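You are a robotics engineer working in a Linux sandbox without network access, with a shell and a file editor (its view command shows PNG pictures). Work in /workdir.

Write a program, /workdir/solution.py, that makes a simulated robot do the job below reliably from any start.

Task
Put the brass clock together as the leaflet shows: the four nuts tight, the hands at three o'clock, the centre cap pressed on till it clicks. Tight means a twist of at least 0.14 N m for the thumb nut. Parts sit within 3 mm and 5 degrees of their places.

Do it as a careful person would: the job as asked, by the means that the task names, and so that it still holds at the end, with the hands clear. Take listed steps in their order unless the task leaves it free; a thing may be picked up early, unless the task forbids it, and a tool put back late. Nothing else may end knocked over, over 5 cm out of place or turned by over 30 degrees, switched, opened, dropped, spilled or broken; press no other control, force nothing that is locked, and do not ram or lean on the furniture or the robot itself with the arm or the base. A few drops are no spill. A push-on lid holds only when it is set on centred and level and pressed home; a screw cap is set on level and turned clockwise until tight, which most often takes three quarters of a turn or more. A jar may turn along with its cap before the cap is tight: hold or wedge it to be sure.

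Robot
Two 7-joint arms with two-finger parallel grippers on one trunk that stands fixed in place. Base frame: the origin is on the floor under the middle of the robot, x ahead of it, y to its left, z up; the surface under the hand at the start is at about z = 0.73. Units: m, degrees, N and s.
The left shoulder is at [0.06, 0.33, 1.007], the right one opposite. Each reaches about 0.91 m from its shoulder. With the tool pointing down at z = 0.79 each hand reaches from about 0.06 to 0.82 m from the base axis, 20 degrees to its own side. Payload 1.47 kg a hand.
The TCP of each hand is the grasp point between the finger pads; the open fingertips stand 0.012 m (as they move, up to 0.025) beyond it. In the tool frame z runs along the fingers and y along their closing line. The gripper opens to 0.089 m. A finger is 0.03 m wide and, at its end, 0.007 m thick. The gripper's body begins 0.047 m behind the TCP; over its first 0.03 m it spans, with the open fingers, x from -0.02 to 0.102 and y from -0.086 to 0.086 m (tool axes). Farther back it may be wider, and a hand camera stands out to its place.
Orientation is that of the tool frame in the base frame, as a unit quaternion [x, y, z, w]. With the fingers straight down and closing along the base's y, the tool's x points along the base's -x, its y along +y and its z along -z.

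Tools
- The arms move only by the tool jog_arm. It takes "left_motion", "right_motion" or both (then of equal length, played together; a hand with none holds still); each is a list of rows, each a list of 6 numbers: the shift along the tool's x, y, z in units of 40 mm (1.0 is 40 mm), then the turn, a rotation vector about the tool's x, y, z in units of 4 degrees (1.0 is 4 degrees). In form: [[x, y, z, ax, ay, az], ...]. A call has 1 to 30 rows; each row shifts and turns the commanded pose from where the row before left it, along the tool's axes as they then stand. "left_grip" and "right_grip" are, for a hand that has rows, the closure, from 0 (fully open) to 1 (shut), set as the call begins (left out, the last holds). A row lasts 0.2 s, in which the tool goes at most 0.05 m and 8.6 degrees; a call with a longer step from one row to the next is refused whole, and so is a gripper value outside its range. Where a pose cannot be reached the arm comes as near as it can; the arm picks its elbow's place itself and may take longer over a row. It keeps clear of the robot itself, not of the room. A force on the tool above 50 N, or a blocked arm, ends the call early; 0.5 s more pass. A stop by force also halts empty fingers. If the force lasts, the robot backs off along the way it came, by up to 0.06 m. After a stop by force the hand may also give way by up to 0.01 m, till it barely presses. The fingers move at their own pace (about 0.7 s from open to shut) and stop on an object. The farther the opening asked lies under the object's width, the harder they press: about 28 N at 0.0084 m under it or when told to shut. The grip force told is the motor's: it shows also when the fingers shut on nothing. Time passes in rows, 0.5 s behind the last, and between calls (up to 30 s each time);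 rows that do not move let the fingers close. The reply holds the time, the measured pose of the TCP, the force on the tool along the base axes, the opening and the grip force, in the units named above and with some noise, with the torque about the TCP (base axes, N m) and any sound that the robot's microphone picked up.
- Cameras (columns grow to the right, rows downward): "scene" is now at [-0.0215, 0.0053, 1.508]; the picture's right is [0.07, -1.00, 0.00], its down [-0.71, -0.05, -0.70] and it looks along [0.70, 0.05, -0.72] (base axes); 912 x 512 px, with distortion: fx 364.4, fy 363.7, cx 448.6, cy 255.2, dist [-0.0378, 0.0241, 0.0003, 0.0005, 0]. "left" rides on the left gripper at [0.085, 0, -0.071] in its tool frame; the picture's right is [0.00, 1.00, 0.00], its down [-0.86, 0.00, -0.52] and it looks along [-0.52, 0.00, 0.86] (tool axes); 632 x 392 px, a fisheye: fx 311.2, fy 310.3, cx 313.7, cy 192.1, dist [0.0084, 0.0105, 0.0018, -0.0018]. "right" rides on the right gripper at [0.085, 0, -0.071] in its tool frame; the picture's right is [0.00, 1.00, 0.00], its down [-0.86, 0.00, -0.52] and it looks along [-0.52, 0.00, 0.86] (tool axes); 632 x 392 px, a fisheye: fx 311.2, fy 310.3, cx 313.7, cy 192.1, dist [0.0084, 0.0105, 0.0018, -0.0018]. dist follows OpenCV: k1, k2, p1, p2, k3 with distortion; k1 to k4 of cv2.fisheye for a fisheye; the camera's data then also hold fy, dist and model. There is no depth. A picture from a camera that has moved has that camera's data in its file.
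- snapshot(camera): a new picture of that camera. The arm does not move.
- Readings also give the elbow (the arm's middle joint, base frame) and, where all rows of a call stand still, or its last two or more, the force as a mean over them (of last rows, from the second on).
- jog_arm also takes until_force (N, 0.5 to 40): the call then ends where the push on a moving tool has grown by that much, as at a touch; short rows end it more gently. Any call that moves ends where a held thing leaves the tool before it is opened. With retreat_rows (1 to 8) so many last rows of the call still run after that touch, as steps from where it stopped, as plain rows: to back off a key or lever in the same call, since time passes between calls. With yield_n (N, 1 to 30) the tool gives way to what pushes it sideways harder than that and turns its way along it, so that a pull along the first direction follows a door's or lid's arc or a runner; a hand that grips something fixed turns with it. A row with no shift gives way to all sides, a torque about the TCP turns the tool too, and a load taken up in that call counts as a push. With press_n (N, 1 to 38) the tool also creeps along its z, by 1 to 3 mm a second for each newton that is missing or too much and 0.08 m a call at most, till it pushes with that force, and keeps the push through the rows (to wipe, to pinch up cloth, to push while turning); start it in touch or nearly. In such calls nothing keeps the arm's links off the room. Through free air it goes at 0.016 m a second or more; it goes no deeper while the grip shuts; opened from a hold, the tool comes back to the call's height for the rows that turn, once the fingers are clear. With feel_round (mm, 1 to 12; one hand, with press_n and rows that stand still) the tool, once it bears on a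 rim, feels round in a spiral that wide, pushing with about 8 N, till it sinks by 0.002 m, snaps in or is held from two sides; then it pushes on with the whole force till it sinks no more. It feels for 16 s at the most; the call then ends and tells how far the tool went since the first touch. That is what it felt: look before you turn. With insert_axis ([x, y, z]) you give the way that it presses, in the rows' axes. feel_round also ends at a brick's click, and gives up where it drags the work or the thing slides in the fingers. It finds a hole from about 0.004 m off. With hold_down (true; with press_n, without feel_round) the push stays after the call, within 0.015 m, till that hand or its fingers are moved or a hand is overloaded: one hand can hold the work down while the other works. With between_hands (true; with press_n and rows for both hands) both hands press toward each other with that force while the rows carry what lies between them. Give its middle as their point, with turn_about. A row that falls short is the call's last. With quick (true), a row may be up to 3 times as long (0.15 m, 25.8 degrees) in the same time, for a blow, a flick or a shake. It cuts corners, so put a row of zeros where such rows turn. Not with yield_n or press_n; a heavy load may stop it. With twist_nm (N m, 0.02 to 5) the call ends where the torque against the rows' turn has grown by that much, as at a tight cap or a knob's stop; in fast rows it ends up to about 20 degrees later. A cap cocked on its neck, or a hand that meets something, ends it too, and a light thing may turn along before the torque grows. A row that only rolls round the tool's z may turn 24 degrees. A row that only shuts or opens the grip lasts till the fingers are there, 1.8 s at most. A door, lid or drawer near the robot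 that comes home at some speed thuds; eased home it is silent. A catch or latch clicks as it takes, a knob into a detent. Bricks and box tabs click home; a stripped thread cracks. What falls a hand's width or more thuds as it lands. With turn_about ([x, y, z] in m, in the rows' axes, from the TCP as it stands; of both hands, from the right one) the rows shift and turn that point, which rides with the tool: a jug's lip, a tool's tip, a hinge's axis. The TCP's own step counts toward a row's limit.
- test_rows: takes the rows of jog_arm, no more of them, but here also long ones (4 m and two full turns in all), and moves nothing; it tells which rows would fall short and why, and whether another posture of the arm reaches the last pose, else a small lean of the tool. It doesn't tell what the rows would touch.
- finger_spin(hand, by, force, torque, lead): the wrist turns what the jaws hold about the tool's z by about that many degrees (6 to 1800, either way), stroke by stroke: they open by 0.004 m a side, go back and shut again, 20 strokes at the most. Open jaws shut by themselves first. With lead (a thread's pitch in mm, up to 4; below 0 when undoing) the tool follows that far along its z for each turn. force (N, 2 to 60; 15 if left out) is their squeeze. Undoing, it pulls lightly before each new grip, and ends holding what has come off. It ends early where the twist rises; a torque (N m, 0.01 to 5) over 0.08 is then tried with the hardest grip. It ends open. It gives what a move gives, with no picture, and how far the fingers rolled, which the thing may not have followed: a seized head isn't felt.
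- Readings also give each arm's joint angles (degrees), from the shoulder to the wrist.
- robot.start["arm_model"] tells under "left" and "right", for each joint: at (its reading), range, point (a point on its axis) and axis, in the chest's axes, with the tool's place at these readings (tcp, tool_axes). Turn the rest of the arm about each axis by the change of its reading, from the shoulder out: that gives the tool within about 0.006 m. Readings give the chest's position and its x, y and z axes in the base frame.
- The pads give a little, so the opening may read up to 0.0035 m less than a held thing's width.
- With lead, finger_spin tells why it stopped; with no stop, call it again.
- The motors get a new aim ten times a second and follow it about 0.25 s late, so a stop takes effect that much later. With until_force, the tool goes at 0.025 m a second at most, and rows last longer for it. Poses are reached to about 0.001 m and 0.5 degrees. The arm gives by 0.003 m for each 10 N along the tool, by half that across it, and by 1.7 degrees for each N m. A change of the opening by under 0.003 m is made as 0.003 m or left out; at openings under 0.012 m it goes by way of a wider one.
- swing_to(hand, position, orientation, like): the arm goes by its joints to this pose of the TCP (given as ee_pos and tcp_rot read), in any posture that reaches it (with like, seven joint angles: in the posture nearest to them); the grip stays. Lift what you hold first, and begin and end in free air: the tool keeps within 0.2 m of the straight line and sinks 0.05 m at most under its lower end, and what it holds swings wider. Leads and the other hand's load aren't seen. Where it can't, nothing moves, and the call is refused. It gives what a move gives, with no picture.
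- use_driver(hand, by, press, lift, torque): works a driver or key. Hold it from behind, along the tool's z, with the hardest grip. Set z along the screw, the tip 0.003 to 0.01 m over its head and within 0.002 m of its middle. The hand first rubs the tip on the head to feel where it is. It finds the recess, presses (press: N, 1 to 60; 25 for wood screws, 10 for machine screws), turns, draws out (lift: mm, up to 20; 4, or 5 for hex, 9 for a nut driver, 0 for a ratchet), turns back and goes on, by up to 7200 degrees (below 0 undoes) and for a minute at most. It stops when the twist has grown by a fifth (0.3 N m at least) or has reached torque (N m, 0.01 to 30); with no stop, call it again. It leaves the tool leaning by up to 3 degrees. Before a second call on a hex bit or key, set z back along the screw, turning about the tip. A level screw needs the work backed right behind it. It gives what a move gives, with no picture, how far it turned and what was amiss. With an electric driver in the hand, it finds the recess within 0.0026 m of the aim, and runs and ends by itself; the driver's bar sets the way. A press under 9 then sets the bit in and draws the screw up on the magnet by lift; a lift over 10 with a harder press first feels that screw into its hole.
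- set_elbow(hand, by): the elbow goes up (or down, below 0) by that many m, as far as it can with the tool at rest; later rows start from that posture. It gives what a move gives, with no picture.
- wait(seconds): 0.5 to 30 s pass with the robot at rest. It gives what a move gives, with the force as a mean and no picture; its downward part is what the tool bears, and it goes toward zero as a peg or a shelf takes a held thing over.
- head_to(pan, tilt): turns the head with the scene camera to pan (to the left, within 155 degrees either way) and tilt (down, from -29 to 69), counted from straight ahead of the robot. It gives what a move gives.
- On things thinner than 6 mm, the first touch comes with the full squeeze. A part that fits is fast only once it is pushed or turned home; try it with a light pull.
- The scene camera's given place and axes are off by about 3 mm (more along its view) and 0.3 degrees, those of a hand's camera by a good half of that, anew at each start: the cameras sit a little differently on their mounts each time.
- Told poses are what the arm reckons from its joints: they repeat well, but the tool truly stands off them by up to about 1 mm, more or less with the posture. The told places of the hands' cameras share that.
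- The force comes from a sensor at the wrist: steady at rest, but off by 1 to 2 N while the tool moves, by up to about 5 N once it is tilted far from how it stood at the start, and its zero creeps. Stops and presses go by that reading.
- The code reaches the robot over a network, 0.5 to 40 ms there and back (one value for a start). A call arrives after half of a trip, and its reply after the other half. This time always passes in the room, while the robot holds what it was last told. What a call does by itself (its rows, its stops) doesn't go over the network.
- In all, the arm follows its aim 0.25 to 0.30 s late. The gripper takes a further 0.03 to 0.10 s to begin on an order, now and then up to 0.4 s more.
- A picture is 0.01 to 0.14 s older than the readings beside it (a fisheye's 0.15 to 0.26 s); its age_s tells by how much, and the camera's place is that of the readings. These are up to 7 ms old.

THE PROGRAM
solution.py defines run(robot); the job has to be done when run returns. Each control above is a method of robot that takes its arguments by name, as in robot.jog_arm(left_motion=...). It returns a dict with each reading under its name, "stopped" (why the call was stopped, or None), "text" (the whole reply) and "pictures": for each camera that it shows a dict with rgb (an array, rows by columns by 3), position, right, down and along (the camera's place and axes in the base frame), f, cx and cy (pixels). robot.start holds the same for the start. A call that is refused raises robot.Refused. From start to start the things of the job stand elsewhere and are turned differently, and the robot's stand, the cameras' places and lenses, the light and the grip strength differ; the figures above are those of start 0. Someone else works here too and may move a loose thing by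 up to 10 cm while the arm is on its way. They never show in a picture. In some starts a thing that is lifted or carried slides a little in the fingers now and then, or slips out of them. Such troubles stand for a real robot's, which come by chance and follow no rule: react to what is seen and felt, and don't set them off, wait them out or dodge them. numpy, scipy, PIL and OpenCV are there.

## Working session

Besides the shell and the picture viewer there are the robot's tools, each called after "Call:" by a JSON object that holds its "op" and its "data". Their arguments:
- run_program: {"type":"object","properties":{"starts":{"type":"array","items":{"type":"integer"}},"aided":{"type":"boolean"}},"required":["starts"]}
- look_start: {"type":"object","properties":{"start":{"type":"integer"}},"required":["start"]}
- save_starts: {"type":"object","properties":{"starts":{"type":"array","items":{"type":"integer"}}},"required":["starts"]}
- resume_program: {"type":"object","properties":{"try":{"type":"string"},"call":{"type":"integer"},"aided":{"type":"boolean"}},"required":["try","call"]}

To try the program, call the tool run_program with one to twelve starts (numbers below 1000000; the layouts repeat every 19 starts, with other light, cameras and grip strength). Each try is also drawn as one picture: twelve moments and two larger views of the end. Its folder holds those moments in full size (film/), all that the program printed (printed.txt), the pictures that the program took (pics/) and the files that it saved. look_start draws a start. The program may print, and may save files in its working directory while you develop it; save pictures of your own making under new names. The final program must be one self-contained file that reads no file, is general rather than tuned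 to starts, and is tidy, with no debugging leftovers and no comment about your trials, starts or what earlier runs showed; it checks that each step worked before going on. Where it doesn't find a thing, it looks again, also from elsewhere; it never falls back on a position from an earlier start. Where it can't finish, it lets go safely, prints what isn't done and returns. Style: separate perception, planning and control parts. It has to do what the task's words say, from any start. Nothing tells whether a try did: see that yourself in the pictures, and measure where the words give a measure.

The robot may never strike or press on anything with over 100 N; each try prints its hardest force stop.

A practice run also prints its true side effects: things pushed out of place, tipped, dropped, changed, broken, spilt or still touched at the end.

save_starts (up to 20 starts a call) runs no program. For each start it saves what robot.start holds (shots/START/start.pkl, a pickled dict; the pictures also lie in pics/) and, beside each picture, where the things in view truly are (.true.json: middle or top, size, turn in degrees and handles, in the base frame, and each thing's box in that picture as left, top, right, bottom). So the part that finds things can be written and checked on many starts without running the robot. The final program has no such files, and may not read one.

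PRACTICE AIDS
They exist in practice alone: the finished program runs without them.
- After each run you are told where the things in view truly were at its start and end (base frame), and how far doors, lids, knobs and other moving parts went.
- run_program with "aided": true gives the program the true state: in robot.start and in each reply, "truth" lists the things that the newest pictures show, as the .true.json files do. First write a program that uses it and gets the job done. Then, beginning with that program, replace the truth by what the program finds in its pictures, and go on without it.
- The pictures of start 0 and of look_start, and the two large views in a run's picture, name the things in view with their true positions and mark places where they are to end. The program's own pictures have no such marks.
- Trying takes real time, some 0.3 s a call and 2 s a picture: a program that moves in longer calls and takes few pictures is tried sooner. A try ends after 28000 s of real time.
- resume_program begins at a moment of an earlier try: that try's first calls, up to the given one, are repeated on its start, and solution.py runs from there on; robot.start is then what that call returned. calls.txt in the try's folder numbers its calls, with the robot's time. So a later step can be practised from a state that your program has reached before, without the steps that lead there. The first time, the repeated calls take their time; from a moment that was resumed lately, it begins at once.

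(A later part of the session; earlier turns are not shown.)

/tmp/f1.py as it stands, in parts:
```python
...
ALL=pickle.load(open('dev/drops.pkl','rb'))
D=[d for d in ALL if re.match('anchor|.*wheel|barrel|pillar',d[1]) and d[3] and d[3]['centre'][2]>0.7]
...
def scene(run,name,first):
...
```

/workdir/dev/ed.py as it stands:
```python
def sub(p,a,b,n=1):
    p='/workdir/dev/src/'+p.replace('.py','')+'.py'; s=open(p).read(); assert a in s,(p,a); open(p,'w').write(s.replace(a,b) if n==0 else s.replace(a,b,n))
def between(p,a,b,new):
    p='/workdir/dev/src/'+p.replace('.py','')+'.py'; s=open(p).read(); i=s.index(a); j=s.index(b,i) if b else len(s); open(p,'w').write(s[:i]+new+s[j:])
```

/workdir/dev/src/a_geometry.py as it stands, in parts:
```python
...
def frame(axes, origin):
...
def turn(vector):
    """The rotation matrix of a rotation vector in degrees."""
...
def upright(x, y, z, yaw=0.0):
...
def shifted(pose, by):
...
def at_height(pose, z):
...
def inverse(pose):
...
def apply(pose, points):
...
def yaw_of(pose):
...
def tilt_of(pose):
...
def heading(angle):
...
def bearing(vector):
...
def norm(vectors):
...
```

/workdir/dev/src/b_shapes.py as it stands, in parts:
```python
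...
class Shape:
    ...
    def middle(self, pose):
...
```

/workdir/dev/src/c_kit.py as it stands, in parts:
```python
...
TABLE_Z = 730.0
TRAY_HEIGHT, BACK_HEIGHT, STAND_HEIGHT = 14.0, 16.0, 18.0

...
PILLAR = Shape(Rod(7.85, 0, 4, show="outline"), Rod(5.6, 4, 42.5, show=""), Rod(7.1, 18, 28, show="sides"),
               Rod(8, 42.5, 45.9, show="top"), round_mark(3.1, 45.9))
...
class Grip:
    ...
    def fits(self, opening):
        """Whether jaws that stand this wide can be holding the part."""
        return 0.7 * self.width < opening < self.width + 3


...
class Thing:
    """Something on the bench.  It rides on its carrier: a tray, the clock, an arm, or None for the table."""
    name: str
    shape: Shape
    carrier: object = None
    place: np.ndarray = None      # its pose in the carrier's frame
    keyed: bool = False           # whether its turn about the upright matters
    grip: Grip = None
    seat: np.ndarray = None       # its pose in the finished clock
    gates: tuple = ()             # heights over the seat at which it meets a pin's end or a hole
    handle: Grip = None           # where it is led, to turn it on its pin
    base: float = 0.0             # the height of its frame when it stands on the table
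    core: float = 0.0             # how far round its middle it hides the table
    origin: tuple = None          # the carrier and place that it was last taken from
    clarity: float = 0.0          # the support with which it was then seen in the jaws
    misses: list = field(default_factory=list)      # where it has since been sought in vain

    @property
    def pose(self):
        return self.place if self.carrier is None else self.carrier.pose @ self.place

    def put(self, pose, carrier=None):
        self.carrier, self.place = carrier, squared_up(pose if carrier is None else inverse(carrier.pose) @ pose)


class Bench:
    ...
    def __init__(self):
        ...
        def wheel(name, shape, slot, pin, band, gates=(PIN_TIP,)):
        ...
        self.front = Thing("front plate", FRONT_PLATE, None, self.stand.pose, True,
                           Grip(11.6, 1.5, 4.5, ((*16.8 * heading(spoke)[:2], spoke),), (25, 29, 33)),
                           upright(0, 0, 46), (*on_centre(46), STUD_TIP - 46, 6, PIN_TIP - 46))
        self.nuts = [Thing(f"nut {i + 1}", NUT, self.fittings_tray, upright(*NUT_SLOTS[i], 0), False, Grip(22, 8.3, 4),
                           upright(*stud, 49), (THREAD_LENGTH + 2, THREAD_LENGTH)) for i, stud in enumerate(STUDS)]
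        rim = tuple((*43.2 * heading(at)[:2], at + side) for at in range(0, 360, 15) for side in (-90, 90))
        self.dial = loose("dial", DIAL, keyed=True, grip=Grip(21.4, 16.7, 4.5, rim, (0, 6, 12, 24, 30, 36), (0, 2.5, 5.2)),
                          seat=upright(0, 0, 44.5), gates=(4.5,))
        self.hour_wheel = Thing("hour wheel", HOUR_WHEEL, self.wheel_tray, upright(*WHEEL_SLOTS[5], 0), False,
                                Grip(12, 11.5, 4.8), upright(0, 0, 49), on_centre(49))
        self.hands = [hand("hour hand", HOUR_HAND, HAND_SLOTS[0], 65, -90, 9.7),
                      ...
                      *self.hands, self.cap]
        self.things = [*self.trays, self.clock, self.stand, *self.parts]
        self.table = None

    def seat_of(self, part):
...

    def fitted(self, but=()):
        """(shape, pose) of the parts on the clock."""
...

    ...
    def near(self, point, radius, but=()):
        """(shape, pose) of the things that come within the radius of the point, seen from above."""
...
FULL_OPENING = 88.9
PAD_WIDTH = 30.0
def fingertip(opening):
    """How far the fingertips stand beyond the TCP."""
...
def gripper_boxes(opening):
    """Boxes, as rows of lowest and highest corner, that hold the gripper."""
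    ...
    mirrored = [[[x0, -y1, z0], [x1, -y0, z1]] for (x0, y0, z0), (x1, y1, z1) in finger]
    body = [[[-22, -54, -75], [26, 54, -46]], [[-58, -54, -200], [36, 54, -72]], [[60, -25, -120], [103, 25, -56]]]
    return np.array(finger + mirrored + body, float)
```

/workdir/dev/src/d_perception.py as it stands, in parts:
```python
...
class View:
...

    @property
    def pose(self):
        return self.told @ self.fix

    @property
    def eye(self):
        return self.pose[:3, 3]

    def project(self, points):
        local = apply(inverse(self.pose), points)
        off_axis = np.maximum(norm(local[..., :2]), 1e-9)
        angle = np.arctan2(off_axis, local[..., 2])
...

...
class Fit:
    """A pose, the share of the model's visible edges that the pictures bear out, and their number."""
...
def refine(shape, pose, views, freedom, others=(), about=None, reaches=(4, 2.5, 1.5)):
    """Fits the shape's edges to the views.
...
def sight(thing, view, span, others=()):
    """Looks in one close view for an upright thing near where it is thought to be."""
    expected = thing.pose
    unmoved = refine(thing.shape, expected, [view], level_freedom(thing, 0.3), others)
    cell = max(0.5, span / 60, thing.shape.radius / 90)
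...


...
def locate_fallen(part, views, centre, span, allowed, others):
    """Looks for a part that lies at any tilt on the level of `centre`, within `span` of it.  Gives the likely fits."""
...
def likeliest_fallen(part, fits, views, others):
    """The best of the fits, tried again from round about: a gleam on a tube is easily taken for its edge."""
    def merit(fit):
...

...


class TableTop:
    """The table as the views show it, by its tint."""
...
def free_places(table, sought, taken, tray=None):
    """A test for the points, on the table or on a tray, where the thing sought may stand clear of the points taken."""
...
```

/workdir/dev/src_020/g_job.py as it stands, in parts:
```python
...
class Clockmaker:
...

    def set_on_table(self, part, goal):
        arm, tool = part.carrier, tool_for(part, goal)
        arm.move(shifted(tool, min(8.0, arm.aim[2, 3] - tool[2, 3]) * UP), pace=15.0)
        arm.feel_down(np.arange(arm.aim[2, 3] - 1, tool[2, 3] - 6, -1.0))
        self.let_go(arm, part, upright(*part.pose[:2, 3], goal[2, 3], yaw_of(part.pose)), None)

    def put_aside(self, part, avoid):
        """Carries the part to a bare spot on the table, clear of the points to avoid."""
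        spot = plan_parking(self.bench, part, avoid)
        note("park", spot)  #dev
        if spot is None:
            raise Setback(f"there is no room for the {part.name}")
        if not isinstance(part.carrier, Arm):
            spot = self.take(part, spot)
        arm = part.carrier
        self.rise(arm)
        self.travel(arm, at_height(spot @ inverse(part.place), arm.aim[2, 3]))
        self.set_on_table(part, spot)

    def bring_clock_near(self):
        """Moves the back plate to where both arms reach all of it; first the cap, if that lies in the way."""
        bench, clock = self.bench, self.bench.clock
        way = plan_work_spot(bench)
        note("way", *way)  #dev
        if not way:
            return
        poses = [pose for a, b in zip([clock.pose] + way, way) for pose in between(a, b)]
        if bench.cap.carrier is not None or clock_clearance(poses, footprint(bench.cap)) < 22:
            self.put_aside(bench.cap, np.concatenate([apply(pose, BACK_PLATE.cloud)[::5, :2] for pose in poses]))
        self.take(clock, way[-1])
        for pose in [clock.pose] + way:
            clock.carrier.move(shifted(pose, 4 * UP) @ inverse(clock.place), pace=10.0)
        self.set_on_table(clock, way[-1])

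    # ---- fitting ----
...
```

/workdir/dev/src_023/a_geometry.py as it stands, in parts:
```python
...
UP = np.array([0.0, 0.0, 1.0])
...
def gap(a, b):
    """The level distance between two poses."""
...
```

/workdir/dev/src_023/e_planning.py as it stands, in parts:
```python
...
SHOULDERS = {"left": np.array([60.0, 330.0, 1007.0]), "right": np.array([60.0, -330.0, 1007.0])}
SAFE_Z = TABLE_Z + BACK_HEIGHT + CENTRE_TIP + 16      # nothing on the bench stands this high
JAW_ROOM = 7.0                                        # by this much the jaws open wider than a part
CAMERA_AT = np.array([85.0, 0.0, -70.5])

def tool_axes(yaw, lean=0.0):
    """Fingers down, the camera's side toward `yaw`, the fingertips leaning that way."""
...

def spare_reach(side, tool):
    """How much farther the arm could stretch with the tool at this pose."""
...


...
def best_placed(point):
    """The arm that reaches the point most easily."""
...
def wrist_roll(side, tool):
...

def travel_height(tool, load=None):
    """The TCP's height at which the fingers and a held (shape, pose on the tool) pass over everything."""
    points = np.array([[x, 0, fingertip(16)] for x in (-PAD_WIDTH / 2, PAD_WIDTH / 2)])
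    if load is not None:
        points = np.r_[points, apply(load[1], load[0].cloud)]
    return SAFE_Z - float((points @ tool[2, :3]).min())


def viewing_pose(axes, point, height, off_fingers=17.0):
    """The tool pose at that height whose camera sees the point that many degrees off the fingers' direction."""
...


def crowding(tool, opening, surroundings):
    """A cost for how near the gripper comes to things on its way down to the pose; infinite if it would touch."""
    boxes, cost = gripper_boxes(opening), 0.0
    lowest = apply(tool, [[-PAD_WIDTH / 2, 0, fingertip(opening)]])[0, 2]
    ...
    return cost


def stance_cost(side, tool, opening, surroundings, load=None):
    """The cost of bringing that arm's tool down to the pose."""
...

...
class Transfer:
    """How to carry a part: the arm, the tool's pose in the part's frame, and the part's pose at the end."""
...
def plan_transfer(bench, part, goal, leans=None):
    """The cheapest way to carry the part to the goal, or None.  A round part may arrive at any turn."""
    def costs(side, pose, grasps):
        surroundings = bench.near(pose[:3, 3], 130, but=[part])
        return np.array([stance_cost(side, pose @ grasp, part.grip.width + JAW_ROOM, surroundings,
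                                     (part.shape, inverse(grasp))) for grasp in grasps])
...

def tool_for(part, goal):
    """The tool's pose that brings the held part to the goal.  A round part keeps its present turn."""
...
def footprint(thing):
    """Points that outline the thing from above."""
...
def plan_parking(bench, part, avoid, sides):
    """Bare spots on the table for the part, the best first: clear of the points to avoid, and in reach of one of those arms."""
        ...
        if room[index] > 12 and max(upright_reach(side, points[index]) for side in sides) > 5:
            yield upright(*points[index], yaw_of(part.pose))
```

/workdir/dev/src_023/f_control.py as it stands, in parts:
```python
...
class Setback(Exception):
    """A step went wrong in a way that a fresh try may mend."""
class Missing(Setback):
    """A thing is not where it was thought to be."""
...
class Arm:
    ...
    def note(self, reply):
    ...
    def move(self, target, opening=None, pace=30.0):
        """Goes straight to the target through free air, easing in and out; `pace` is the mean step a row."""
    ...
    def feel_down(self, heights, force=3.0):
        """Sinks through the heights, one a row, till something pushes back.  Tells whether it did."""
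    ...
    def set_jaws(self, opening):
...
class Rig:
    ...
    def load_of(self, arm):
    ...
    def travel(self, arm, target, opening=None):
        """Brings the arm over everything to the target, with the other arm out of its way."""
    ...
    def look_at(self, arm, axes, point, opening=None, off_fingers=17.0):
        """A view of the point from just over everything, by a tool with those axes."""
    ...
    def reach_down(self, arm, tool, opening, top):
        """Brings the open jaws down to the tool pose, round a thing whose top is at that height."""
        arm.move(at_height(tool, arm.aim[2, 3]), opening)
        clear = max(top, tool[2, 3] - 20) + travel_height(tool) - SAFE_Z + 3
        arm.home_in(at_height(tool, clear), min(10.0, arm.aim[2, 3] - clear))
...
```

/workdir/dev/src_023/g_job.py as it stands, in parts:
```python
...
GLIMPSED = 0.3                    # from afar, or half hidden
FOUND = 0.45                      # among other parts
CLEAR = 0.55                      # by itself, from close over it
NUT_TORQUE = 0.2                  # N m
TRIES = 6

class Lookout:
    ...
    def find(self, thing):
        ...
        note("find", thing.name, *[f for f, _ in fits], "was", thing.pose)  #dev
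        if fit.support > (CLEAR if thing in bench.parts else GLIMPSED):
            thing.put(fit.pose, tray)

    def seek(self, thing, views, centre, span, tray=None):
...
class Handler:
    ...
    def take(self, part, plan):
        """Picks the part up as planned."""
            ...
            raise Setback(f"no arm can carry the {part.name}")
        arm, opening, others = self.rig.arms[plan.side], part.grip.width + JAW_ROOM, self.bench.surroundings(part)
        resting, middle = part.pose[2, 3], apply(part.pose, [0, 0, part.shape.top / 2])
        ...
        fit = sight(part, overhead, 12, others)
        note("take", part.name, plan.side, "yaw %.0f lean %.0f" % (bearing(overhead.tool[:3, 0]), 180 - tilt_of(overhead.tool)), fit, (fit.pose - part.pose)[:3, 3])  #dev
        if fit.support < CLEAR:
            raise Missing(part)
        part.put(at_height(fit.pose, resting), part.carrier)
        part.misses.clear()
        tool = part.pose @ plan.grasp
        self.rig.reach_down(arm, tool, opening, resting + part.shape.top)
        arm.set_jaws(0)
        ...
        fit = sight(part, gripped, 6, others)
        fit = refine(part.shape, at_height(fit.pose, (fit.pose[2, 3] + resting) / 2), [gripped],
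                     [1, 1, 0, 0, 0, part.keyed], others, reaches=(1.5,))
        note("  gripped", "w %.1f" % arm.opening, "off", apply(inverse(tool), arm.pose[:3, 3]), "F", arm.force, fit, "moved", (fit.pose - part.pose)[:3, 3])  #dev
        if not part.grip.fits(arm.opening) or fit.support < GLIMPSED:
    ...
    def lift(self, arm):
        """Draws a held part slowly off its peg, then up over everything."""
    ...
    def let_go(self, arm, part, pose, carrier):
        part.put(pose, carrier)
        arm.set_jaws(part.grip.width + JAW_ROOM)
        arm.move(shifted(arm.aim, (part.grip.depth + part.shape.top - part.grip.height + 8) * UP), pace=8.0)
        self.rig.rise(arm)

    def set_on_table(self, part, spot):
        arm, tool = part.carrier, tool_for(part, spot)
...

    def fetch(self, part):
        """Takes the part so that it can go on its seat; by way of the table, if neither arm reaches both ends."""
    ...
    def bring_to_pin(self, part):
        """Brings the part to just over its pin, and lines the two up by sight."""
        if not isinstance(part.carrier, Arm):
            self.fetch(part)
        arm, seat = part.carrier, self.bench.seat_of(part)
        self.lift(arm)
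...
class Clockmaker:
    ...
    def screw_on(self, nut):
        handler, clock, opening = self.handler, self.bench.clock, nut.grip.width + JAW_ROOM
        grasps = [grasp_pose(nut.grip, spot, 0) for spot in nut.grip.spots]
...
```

```bash
cd /workdir; python - <<'E'
exec(open('/workdir/dev/ed.py').read())
# ---- kit
sub('c_kit','return 0.7 * self.width < opening < self.width + 3','return 0.7 * self.width < opening < self.width + 4')
sub('c_kit','''    origin: tuple = None ''','''    fallen: bool = False          # whether it has fallen over and is yet to be stood up
    origin: tuple = None ''')
sub('c_kit','''        self.things = [*self.trays, self.clock, self.stand, *self.parts]
''','''        self.things = [*self.trays, self.clock, self.stand, *self.parts]
        self.tops, self.tall_parts = [*self.trays, self.clock], [*self.wheels, *self.pillars, self.hour_wheel]
''')
sub('c_kit','''    def fitted(self, but=()):''','''    def level_at(self, points):
        """The height of the table, tray or back plate under the points."""
        return np.max([np.where(top.shape.solids[0].figure(apply(inverse(top.pose), points)) < 0, TABLE_Z + top.base, TABLE_Z)
                       for top in self.tops], axis=0)

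    def fitted(self, but=()):''')
sub('c_kit','''    body = [[[-22, -54, -75], [26, 54, -46]], [[-58, -54, -200], [36, 54, -72]], [[60, -25, -120], [103, 25, -56]]]
    return np.array(finger + mirrored + body, float)
''','''    body = [[[-22, -54, -75], [26, 54, -46]], [[-58, -54, -200], [36, 54, -72]], [[-60, -60, -330], [60, 60, -200]]]
    camera = [[[60, -25, -120], [103, 25, -50]]]
    return np.array(finger + mirrored + body + camera, float)


def overhang(tool):
    """How far the gripper reaches below the TCP."""
    return -float((gripper_boxes(16) * tool[2, :3]).min(1).sum(1).min())


def clearance(tool, opening, points):
    """The least distance, up to 8, from the gripper to the points."""
    (low, high), local = gripper_boxes(opening).swapaxes(0, 1), apply(inverse(tool), points)
    local = local[np.all((local > low.min(0) - 8) & (local < high.max(0) + 8), axis=1), None]
    return float(norm(np.maximum(np.maximum(low - local, local - high), 0)).min(initial=8))
''')
# ---- perception
sub('d_perception','''    def project(self, points):''','''    def shadeless(self):
        """The view with its gleams and shadows toned down."""
        view, colours = copy(self), self.smooth + 12
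        view.smooth = colours * (122 / colours.mean(2, keepdims=True)) ** 0.6
        view.cues, view.load = self.cues * np.float32([0.4, 1, 1]), None
        return view

    def project(self, points):''')
sub('d_perception','''    """Looks in one close view for an upright thing near where it is thought to be."""
    expected = thing.pose
''','''    """Looks in one close view for a thing near where it is thought to be."""
    expected = thing.pose
    if thing.fallen:
        return refine(thing.shape.lying, expected, [view.shadeless()], [2, 2, 0.2, 0.2, 0.2, 3], others,
                      upright(*thing.shape.middle(expected)), (3, 2, 1.5))
''')
sub('d_perception','''    """The best of the fits, tried again from round about: a gleam on a tube is easily taken for its edge."""''','''    """The best of the fits, once the first few have been tried again from round about."""''')
# ---- planning
between('e_planning','def travel_height','def viewing_pose','''def travel_height(tool, load=None):
    """The TCP's height at which the gripper and a held (shape, pose on the tool) pass over everything."""
    hanging = 0.0 if load is None else -float((apply(load[1], load[0].cloud) @ tool[2, :3]).min())
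    return SAFE_Z + max(overhang(tool), hanging)


''')
between('e_planning','    boxes, cost = gripper_boxes(opening), 0.0','def stance_cost','''    cost, lowest = 0.0, tool[2, 3] - overhang(tool)
    spread = 1 if abs(lean_of(tool) - 18) < 20 else np.inf
    for shape, pose in surroundings:
        cloud = apply(pose, shape.cloud)
        cloud = cloud[(cloud[:, 2] > lowest - 8) & (norm(cloud[:, :2] - tool[:2, 3]) < spread * (60 + cloud[:, 2] - lowest))]
        if len(cloud):
            swept = np.concatenate([cloud - rise * UP for rise in (0, 12, 24, 40)])
            nearest = clearance(tool, opening, swept[swept[:, 2] > lowest - 8])
            cost += np.inf if nearest < 0.8 else (8 - nearest) ** 2 / 8
    return cost


''')
sub('e_planning','''def spare_reach(''','''def lean_of(tool):
    return float(np.degrees(np.arctan2(tool[2, 0], -tool[2, 2])))


def spare_reach(''')
sub('e_planning','''CAMERA_AT = ''','''LEAN_LIMITS = (-45, 65)                               # between these the wrist turns a fallen part
CAMERA_AT = ''')
sub('e_planning','''def tool_for(part, goal):''','''def righted(shape, grasp):
    """The most nearly upright pose, resting over the origin, to which the wrist can turn a part held by that grasp."""
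    lean = lean_of(grasp)
    return shape.resting(turn((np.clip(lean, *LEAN_LIMITS) - lean) * grasp[:3, 1]))


def fallen_grasps(bench, part):
    """Yields (cost, grasp) for the ways to take a fallen part round its tube, with a level closing line."""
    shape, width, tip = part.shape, part.grip.width, fingertip(part.grip.width)
    axis = apply(part.pose, np.arange(0.5, shape.top)[:, None] * UP)
    wide = apply(part.pose, shape.cloud[norm(shape.cloud[:, :2]) > width / 2 + 1.6])
    for side, lean in product((0, 180), range(LEAN_LIMITS[0], LEAN_LIMITS[1] + 1, 10)):
        axes = tool_axes(bearing(part.pose[:3, 2]) + side, lean)
        below = overhang(frame(axes, 0))
        for point, across, depth in product(axis[1::4], (-11, 0, 11), (3.5, 7, 12)):
            tool = frame(axes, point - axes @ [across, 0, tip - depth])
            grasp, held = inverse(part.pose) @ tool, apply(inverse(tool), axis)
            overlap = np.sum((np.abs(held[:, 0]) < PAD_WIDTH / 2 - 2) & (held[:, 2] < tip - 2))
            if overlap < 3 or tool[2, 3] - below < bench.level_at(point) + 1.5:
                continue
            end, room = righted(shape, grasp), clearance(tool, width, wide)
            if room > 1.2 and (end @ grasp)[2, 3] - overhang(end @ grasp) > 2:
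                yield (tilt_of(end) / 2 + (abs(lean - 10) + abs(lean_of(end @ grasp) - 10)) / 15 + max(0, 12 - overlap)
                       + 2 * max(0.0, 3.5 - room) + norm(point - shape.middle(part.pose)) / 10), grasp


def plan_pick_up(bench, part):
    """The cheapest way to take a fallen part so that it can be stood up, or None."""
    best, best_cost, surroundings = None, np.inf, bench.near(part.pose[:3, 3], 330)
    for cost, grasp in sorted(fallen_grasps(bench, part), key=lambda entry: entry[0])[:400]:
        for side in SHOULDERS if cost < best_cost else ():
            total = cost + stance_cost(side, part.pose @ grasp, part.jaw_opening, surroundings, (part.shape, inverse(grasp)))
            if total < best_cost:
                best, best_cost = Transfer(side, grasp, None), total
    return best


def tool_for(part, goal):''')
sub('e_planning','''            yield upright(*points[index], yaw_of(part.pose))
''','''            yield upright(*points[index], yaw_of(part.pose))


def plan_setting_down(bench, part, avoid):
    """The pose in which a held part is best set on the table, clear of the points to avoid; or None."""
    side, grasp = part.carrier.side, inverse(part.place)
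    for spot in islice(plan_parking(bench, part, avoid, [side]), 0, 150, 5):
        goals = [upright(*spot[:3, 3], yaw) @ righted(part.shape, grasp) for yaw in range(-180, 180, 15)]
        surroundings = bench.near(spot[:3, 3], 330, but=[part])
        costs = [stance_cost(side, goal @ grasp, part.release_opening, surroundings, (part.shape, part.place)) for goal in goals]
        if min(costs) < 12:
            return goals[np.argmin(costs)]
    return None
''')
sub('e_planning','JAW_ROOM = 7.0                                        # by this much the jaws open wider than a part\n','')
sub('e_planning','part.grip.width + JAW_ROOM','part.jaw_opening')
sub('c_kit','TRAY_HEIGHT, BACK_HEIGHT','JAW_ROOM = 7.0                    # by this much the jaws open wider than a part\nTRAY_HEIGHT, BACK_HEIGHT')
sub('c_kit','''    def put(self, pose, carrier=None):''','''    @property
    def jaw_opening(self):
        """The opening with which the jaws come down on it."""
        return self.grip.width + JAW_ROOM + 3 * self.fallen

    @property
    def release_opening(self):
        """The opening with which they leave it: a fallen part may have been taken under its wheel."""
        return 2 * self.shape.radius + JAW_ROOM if self.fallen else self.jaw_opening

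    def put(self, pose, carrier=None):''')
sub('f_control','+ travel_height(tool) - SAFE_Z + 3','+ overhang(tool) + 3')
# ---- job
sub('g_job','TRIES = 6','TRIES = 10')
sub('g_job','''        if fit.support > (CLEAR if thing in bench.parts else GLIMPSED):
            thing.put(fit.pose, tray)
''','''        if thing in bench.tall_parts and self.find_fallen(thing, max(CLEAR, fit.support - 0.1)):
            return
        if fit.support > (CLEAR if thing in bench.parts else GLIMPSED):
            thing.put(fit.pose, tray)
            thing.fallen = False

    def find_fallen(self, part, least_support):
        """Looks for a part that may have fallen over.  Tells whether it was seen with that support."""
        last_seen, tries = part.misses[0][:3, 3], len(part.misses)
        fit = self.examine(part, last_seen + (tries > 2) * 150 * heading(90 * tries), 150)
        if fit.support > GLIMPSED:
            fit = self.examine(part, part.shape.middle(fit.pose), 25)
        if fit.support <= least_support:
            return False
        pose, top = fit.pose, upright(0, 0, part.shape.top) @ frame(turn([0, 180, 0]), 0)
        part.fallen = tilt_of(pose) > 8
        if not part.fallen:
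            pose = upright(*pose[:2, 3], self.bench.level_at(pose[:3, 3]), yaw_of(pose))
        elif part.shape is PILLAR and tilt_of(pose) > 60:
            # Its ends look alike, and it falls away from its foot.
            pose = min(pose, pose @ top, key=lambda pose: gap(pose, part.misses[0]))
        part.put(pose)
        return True

    def examine(self, part, point, span):
        """The likeliest pose, at any tilt, of a part within the span of the point, by views from three sides."""
        bench, arm = self.bench, self.rig.arms[best_placed(point)]
        ahead, point = bearing(point - SHOULDERS[arm.side]), np.r_[point[:2], TABLE_Z + 20]
        views = [self.rig.look_at(arm, tool_axes(ahead + yaw, lean), point, FULL_OPENING, off_fingers).shadeless()
                 for yaw, lean, off_fingers in ((-70, 0, 25), (70, 0, 25), (0, 35, 18))]
        others = bench.near(point, span + 100, but=[part, bench.stand])
        free = free_places(bench.table, part, [footprint(other) for other in bench.parts if other is not part])
        fits = [fit for level in (TABLE_Z, TABLE_Z + TRAY_HEIGHT, TABLE_Z + BACK_HEIGHT)
                for fit in locate_fallen(part, views, np.r_[point[:2], level], span,
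                                         lambda points: free(points) & (bench.level_at(points) == level), others)]
        fit = likeliest_fallen(part, fits, views, others) if fits else Fit(part.pose, 0.0, 0)
        note("  examined", part.name, fit, "middle", part.shape.middle(fit.pose), "heading %.0f" % bearing(fit.pose[:3, 2]))  #dev
        return fit
''')
between('g_job','        arm, opening, others = self.rig.arms[plan.side]','        note("take"','''        arm, others, tool = self.rig.arms[plan.side], self.bench.surroundings(part), part.pose @ plan.grasp
        resting, axes = part.pose[2, 3], tool_axes(bearing(tool[:3, 0]), max(0.0, lean_of(tool)))
        overhead = self.rig.look_at(arm, axes, part.shape.middle(part.pose), part.jaw_opening + 20, 17 + part.shape.radius / 8)
        fit = sight(part, overhead, 12, others)
''')
sub('g_job','''"yaw %.0f lean %.0f" % (bearing(overhead.tool[:3, 0]), 180 - tilt_of(overhead.tool))''','''"yaw %.0f lean %.0f" % (bearing(tool[:3, 0]), lean_of(tool))''')
sub('g_job','''        if fit.support < CLEAR:
            raise Missing(part)
        part.put(at_height''','''        if fit.support < (FOUND if part.fallen else CLEAR):
            raise Missing(part)
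        part.put(at_height''')
sub('g_job','''self.rig.reach_down(arm, tool, opening, resting + part.shape.top)''','''self.rig.reach_down(arm, tool, part.jaw_opening, apply(part.pose, part.shape.cloud)[:, 2].max())''')
sub('g_job','''        fit = refine(part.shape, at_height(fit.pose, (fit.pose[2, 3] + resting) / 2), [gripped],
                     [1, 1, 0, 0, 0, part.keyed], others, reaches=(1.5,))
''','''        if not part.fallen:
            fit = refine(part.shape, at_height(fit.pose, (fit.pose[2, 3] + resting) / 2), [gripped],
                         [1, 1, 0, 0, 0, part.keyed], others, reaches=(1.5,))
''')
sub('g_job','''        arm.set_jaws(part.grip.width + JAW_ROOM)
        arm.move(shifted(arm.aim, (part.grip.depth''','''        arm.set_jaws(part.release_opening)
        arm.move(shifted(arm.aim, (part.grip.depth''')
between('g_job','    def set_on_table','    def fetch','''    def set_on_table(self, part, goal):
        arm, tool = part.carrier, goal @ inverse(part.place)
        arm.move(shifted(tool, min(12.0, arm.aim[2, 3] - tool[2, 3]) * UP), pace=15.0)
        arm.feel_down(np.arange(arm.aim[2, 3] - 1, tool[2, 3] - 8, -1.0))
        note("  set down", (arm.pose - tool)[:3, 3], arm.force, "lean %.0f" % lean_of(tool), goal)  #dev
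        self.let_go(arm, part, goal, None)

    def put_aside(self, part, avoid, sides=tuple(SHOULDERS)):
        """Carries the part to a bare spot on the table, clear of the points to avoid and in reach of one of those arms."""
        if isinstance(part.carrier, Arm):
            goal = plan_setting_down(self.bench, part, avoid)
            if goal is None:
                raise Setback(f"there is no room for the {part.name}")
        else:
            spots = islice(plan_parking(self.bench, part, avoid, sides), 0, 60, 5)
            plan = next(filter(None, (plan_transfer(self.bench, part, spot) for spot in spots)), None)
            self.take(part, plan)
            goal = plan.goal
        note("park", goal)  #dev
        arm, tool = part.carrier, goal @ inverse(part.place)
        self.lift(arm)
        self.rig.travel(arm, at_height(tool, travel_height(tool, self.rig.load_of(arm))))
        self.set_on_table(part, goal)

    def stand_up(self, part):
        """Sets a fallen part on the table, as nearly upright as the wrist can turn it in one go."""
        if not isinstance(part.carrier, Arm):
            self.take(part, plan_pick_up(self.bench, part))
        self.put_aside(part, footprint(self.bench.clock))
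        part.fallen = tilt_of(part.pose) > 1
        if part.fallen:
            raise Missing(part)

''')
sub('g_job','''        if not isinstance(part.carrier, Arm):
            self.fetch(part)
''','''        if part.fallen:
            self.stand_up(part)
        if not isinstance(part.carrier, Arm):
            self.fetch(part)
''')
sub('g_job','self.bench.clock, nut.grip.width + JAW_ROOM','self.bench.clock, nut.jaw_opening')
E
python dev/build.py final; python dev/lint.py; grep -n JAW_ROOM dev/src/*.py
```

```text
unknown attrs ['Refused', 'finger_spin', 'jog_arm', 'snapshot', 'swing_to', 'wait']
unused ['_', 'run']
lines 2061 long 18
dev/src/c_kit.py:7:JAW_ROOM = 7.0                    # by this much the jaws open wider than a part
dev/src/c_kit.py:137:        return self.grip.width + JAW_ROOM + 3 * self.fallen
dev/src/c_kit.py:142:        return 2 * self.shape.radius + JAW_ROOM if self.fallen else self.jaw_opening
dev/src/g_job.py:394:                arm.set_jaws(min(arm.opening + JAW_ROOM, FULL_OPENING))
```

```bash
cd /workdir; cat > /tmp/f8.py <<'E'
exec(open('/tmp/f1.py').read())
R={}; [R.update(pickle.load(open('/tmp/R%d.pkl'%i,'rb'))) for i in (0,1)]
for run,name,first,t in D[int(sys.argv[1])::2]:
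    if t['tilt']<5 or t['tilt']==180 or (run[1],name)==(27,'hour wheel'): continue
    views,b,part,taken,others=scene(run,name,first)
    gone=[n for r,n,f,t2 in ALL if r==run and f<first and t2 and t2['tilt']>5]
    b.things=[o for o in b.things if o.name not in gone]
    st=pickle.load(open('runs/%03d_start%d/state_calibrate_the_right_camera.pkl'%run,'rb')); b.table=TableTop.__new__(TableTop); b.table.maps=st['table']
    part.put(R[run,name]); part.fallen=True
    t0=time.time(); G=list(fallen_grasps(b,part)); t1=time.time(); p=plan_pick_up(b,part); t2=time.time()
    s='%s %-12s tilt %3.0f head %4.0f at %s grasps %4d t %.1f %.1f | '%(run,name,tilt_of(part.pose),bearing(part.pose[:3,2]),np.round(part.shape.middle(part.pose)),len(G),t1-t0,t2-t1)
    if p is None: print(s,'NONE',flush=True); continue
    tool=part.pose@p.grasp; end=righted(part.shape,p.grasp); held=apply(inverse(p.grasp),np.arange(0.5,part.shape.top)[:,None]*UP); ov=np.flatnonzero((abs(held[:,0])<15)&(held[:,2]<25.3))
    class A: side=p.side; pose=tool
    part.put(part.pose,A); t0=time.time(); g=plan_setting_down(b,part,footprint(b.clock))
    print(s,p.side,'lean %.0f -> %.0f left %.0f roll %.0f held %d-%d floor %.1f'%(lean_of(tool),lean_of(end@p.grasp),tilt_of(end),wrist_roll(p.side,tool),ov[0],ov[-1],tool[2,3]-overhang(tool)-b.level_at(tool[:3,3])),'| goal',None if g is None else (np.round(g[:3,3]),round(wrist_roll(p.side,g@p.grasp))),'%.1f'%(time.time()-t0),flush=True)
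E
export OMP_NUM_THREADS=1 OPENBLAS_NUM_THREADS=1; (python /tmp/f8.py 0 > /tmp/o0.txt 2>&1 & python /tmp/f8.py 1 > /tmp/o1.txt 2>&1; wait); cat /tmp/o0.txt /tmp/o1.txt | sort -k3,3
```

```text
(23, 20) anchor       tilt 101 head  -13 at [612. 490. 742.] grasps   70 t 0.5 0.5 |  left lean -15 -> 65 left 21 roll -29 held 22-44 floor 1.7 | goal (array([582., 507., 732.]), 2) 0.0
(23, 27) anchor       tilt 120 head  -31 at [642. 369. 757.] grasps   11 t 0.5 0.5 |  left lean -5 -> 65 left 50 roll -34 held 25-37 floor 3.3 | goal (array([613., 516., 742.]), -3) 0.0
(23, 28) anchor       tilt 119 head  176 at [608. 529. 743.] grasps   19 t 0.5 0.5 |  left lean 5 -> -45 left 69 roll -25 held 21-42 floor 2.2 | goal (array([630., 531., 749.]), 72) 0.0
(23, 15) barrel       tilt 127 head  -86 at [760. 448. 752.] grasps    8 t 1.1 1.2 |  NONE
(23, 27) barrel       tilt  25 head   90 at [716. 461. 767.] grasps  569 t 0.9 1.1 |  left lean -5 -> 20 left 0 roll 78 held 26-44 floor 37.7 | goal (array([720., 520., 730.]), 6) 0.0
(23, 20) escape wheel tilt  42 head   99 at [610. 357. 765.] grasps  841 t 0.5 1.2 |  left lean 35 -> -7 left 0 roll -84 held 18-44 floor 14.8 | goal (array([610., 490., 730.]), -2) 0.0
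(23, 28) escape wheel tilt  40 head  134 at [604. 302. 765.] grasps  850 t 0.5 1.2 |  left lean 35 -> -5 left 0 roll -43 held 18-44 floor 14.6 | goal (array([610., 490., 730.]), 2) 0.1
(23, 28) hour wheel   tilt 127 head  -96 at [601. 133. 742.] grasps    0 t 0.1 0.1 |  NONE
(23, 15) large wheel  tilt 135 head   -1 at [647. 230. 765.] grasps  210 t 0.7 0.7 |  left lean 5 -> 65 left 75 roll 9 held 0-14 floor 24.4 | goal (array([580., 168., 750.]), -4) 0.1
(23, 27) large wheel  tilt  56 head   42 at [735. 343. 765.] grasps  244 t 0.7 0.6 |  left lean 5 -> 61 left 0 roll 40 held 29-44 floor 23.8 | goal (array([720., 520., 730.]), 0) 0.0
(23, 28) large wheel  tilt  50 head  168 at [620. 288. 763.] grasps  261 t 0.7 0.7 |  left lean 55 -> 5 left 0 roll -8 held 30-44 floor 21.1 | goal (array([620., 500., 730.]), -3) 0.0
(23, 15) medium wheel tilt 142 head  -48 at [664. 141. 751.] grasps  247 t 0.6 0.6 |  left lean -5 -> 65 left 72 roll -31 held 0-10 floor 28.5 | goal (array([581., 169., 743.]), -8) 0.1
(23, 20) medium wheel tilt  59 head   18 at [720. 246. 760.] grasps   83 t 0.6 0.7 |  left lean 5 -> 64 left 0 roll 24 held 37-44 floor 22.4 | goal (array([680., 150., 730.]), 0) 0.0
(23, 27) medium wheel tilt  59 head   18 at [657. 165. 747.] grasps   80 t 0.7 0.7 |  left lean -5 -> 54 left 0 roll 32 held 37-44 floor 21.0 | goal (array([630., 160., 730.]), 6) 0.0
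(23, 28) medium wheel tilt 143 head  -20 at [795. 267. 753.] grasps  243 t 0.6 0.7 |  left lean 15 -> 65 left 93 roll -15 held 0-13 floor 27.0 | goal (array([708., 500., 755.]), -15) 0.0
(23, 15) pillar 1     tilt  85 head  111 at [628. -57. 751.] grasps  896 t 0.4 3.6 |  NONE
(23, 15) pillar 3     tilt  89 head  157 at [ 597. -162.  751.] grasps  179 t 0.3 0.9 |  NONE
(23, 15) pillar 4     tilt  88 head  -91 at [ 631. -249.  751.] grasps  150 t 0.3 0.5 |  right lean 65 -> -23 left 0 roll 83 held 30-43 floor 1.8 | goal (array([ 700., -240.,  730.]), 80) 0.0
(23, 20) pillar 1     tilt  86 head -125 at [ 646. -164.  749.] grasps   38 t 0.3 0.4 |  NONE
(23, 27) pillar 1     tilt  88 head -138 at [ 634. -107.  751.] grasps  175 t 0.3 0.5 |  right lean 45 -> -43 left 0 roll 22 held 37-45 floor 2.2 | goal (array([ 650., -380.,  730.]), -69) 0.0
(23, 27) pillar 3     tilt  71 head -143 at [ 698. -187.  744.] grasps  783 t 0.4 1.2 |  right lean 45 -> -26 left 0 roll 25 held 14-30 floor 5.8 | goal (array([ 710., -380.,  730.]), -85) 0.0
(23, 27) pillar 4     tilt  95 head -101 at [ 727. -213.  737.] grasps  121 t 0.3 0.4 |  right lean 55 -> -40 left 0 roll 71 held 25-35 floor 1.6 | goal (array([ 710., -380.,  730.]), -83) 0.0
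(23, 28) pillar 1     tilt  95 head  158 at [ 731. -138.  737.] grasps   86 t 0.3 0.4 |  right lean 5 -> -45 left 45 roll -38 held 14-44 floor 1.5 | goal (array([ 690., -406.,  736.]), -85) 0.1
(23, 28) pillar 3     tilt  89 head -122 at [ 639. -210.  751.] grasps  190 t 0.3 0.5 |  right lean 55 -> -34 left 0 roll 47 held 17-28 floor 1.8 | goal (array([ 720., -130.,  730.]), -120) 0.0
(23, 28) pillar 4     tilt  89 head -111 at [ 652. -260.  751.] grasps  175 t 0.3 0.5 |  right lean 65 -> -24 left 0 roll 64 held 18-30 floor 1.7 | goal (array([ 710., -380.,  730.]), 78) 0.0
```

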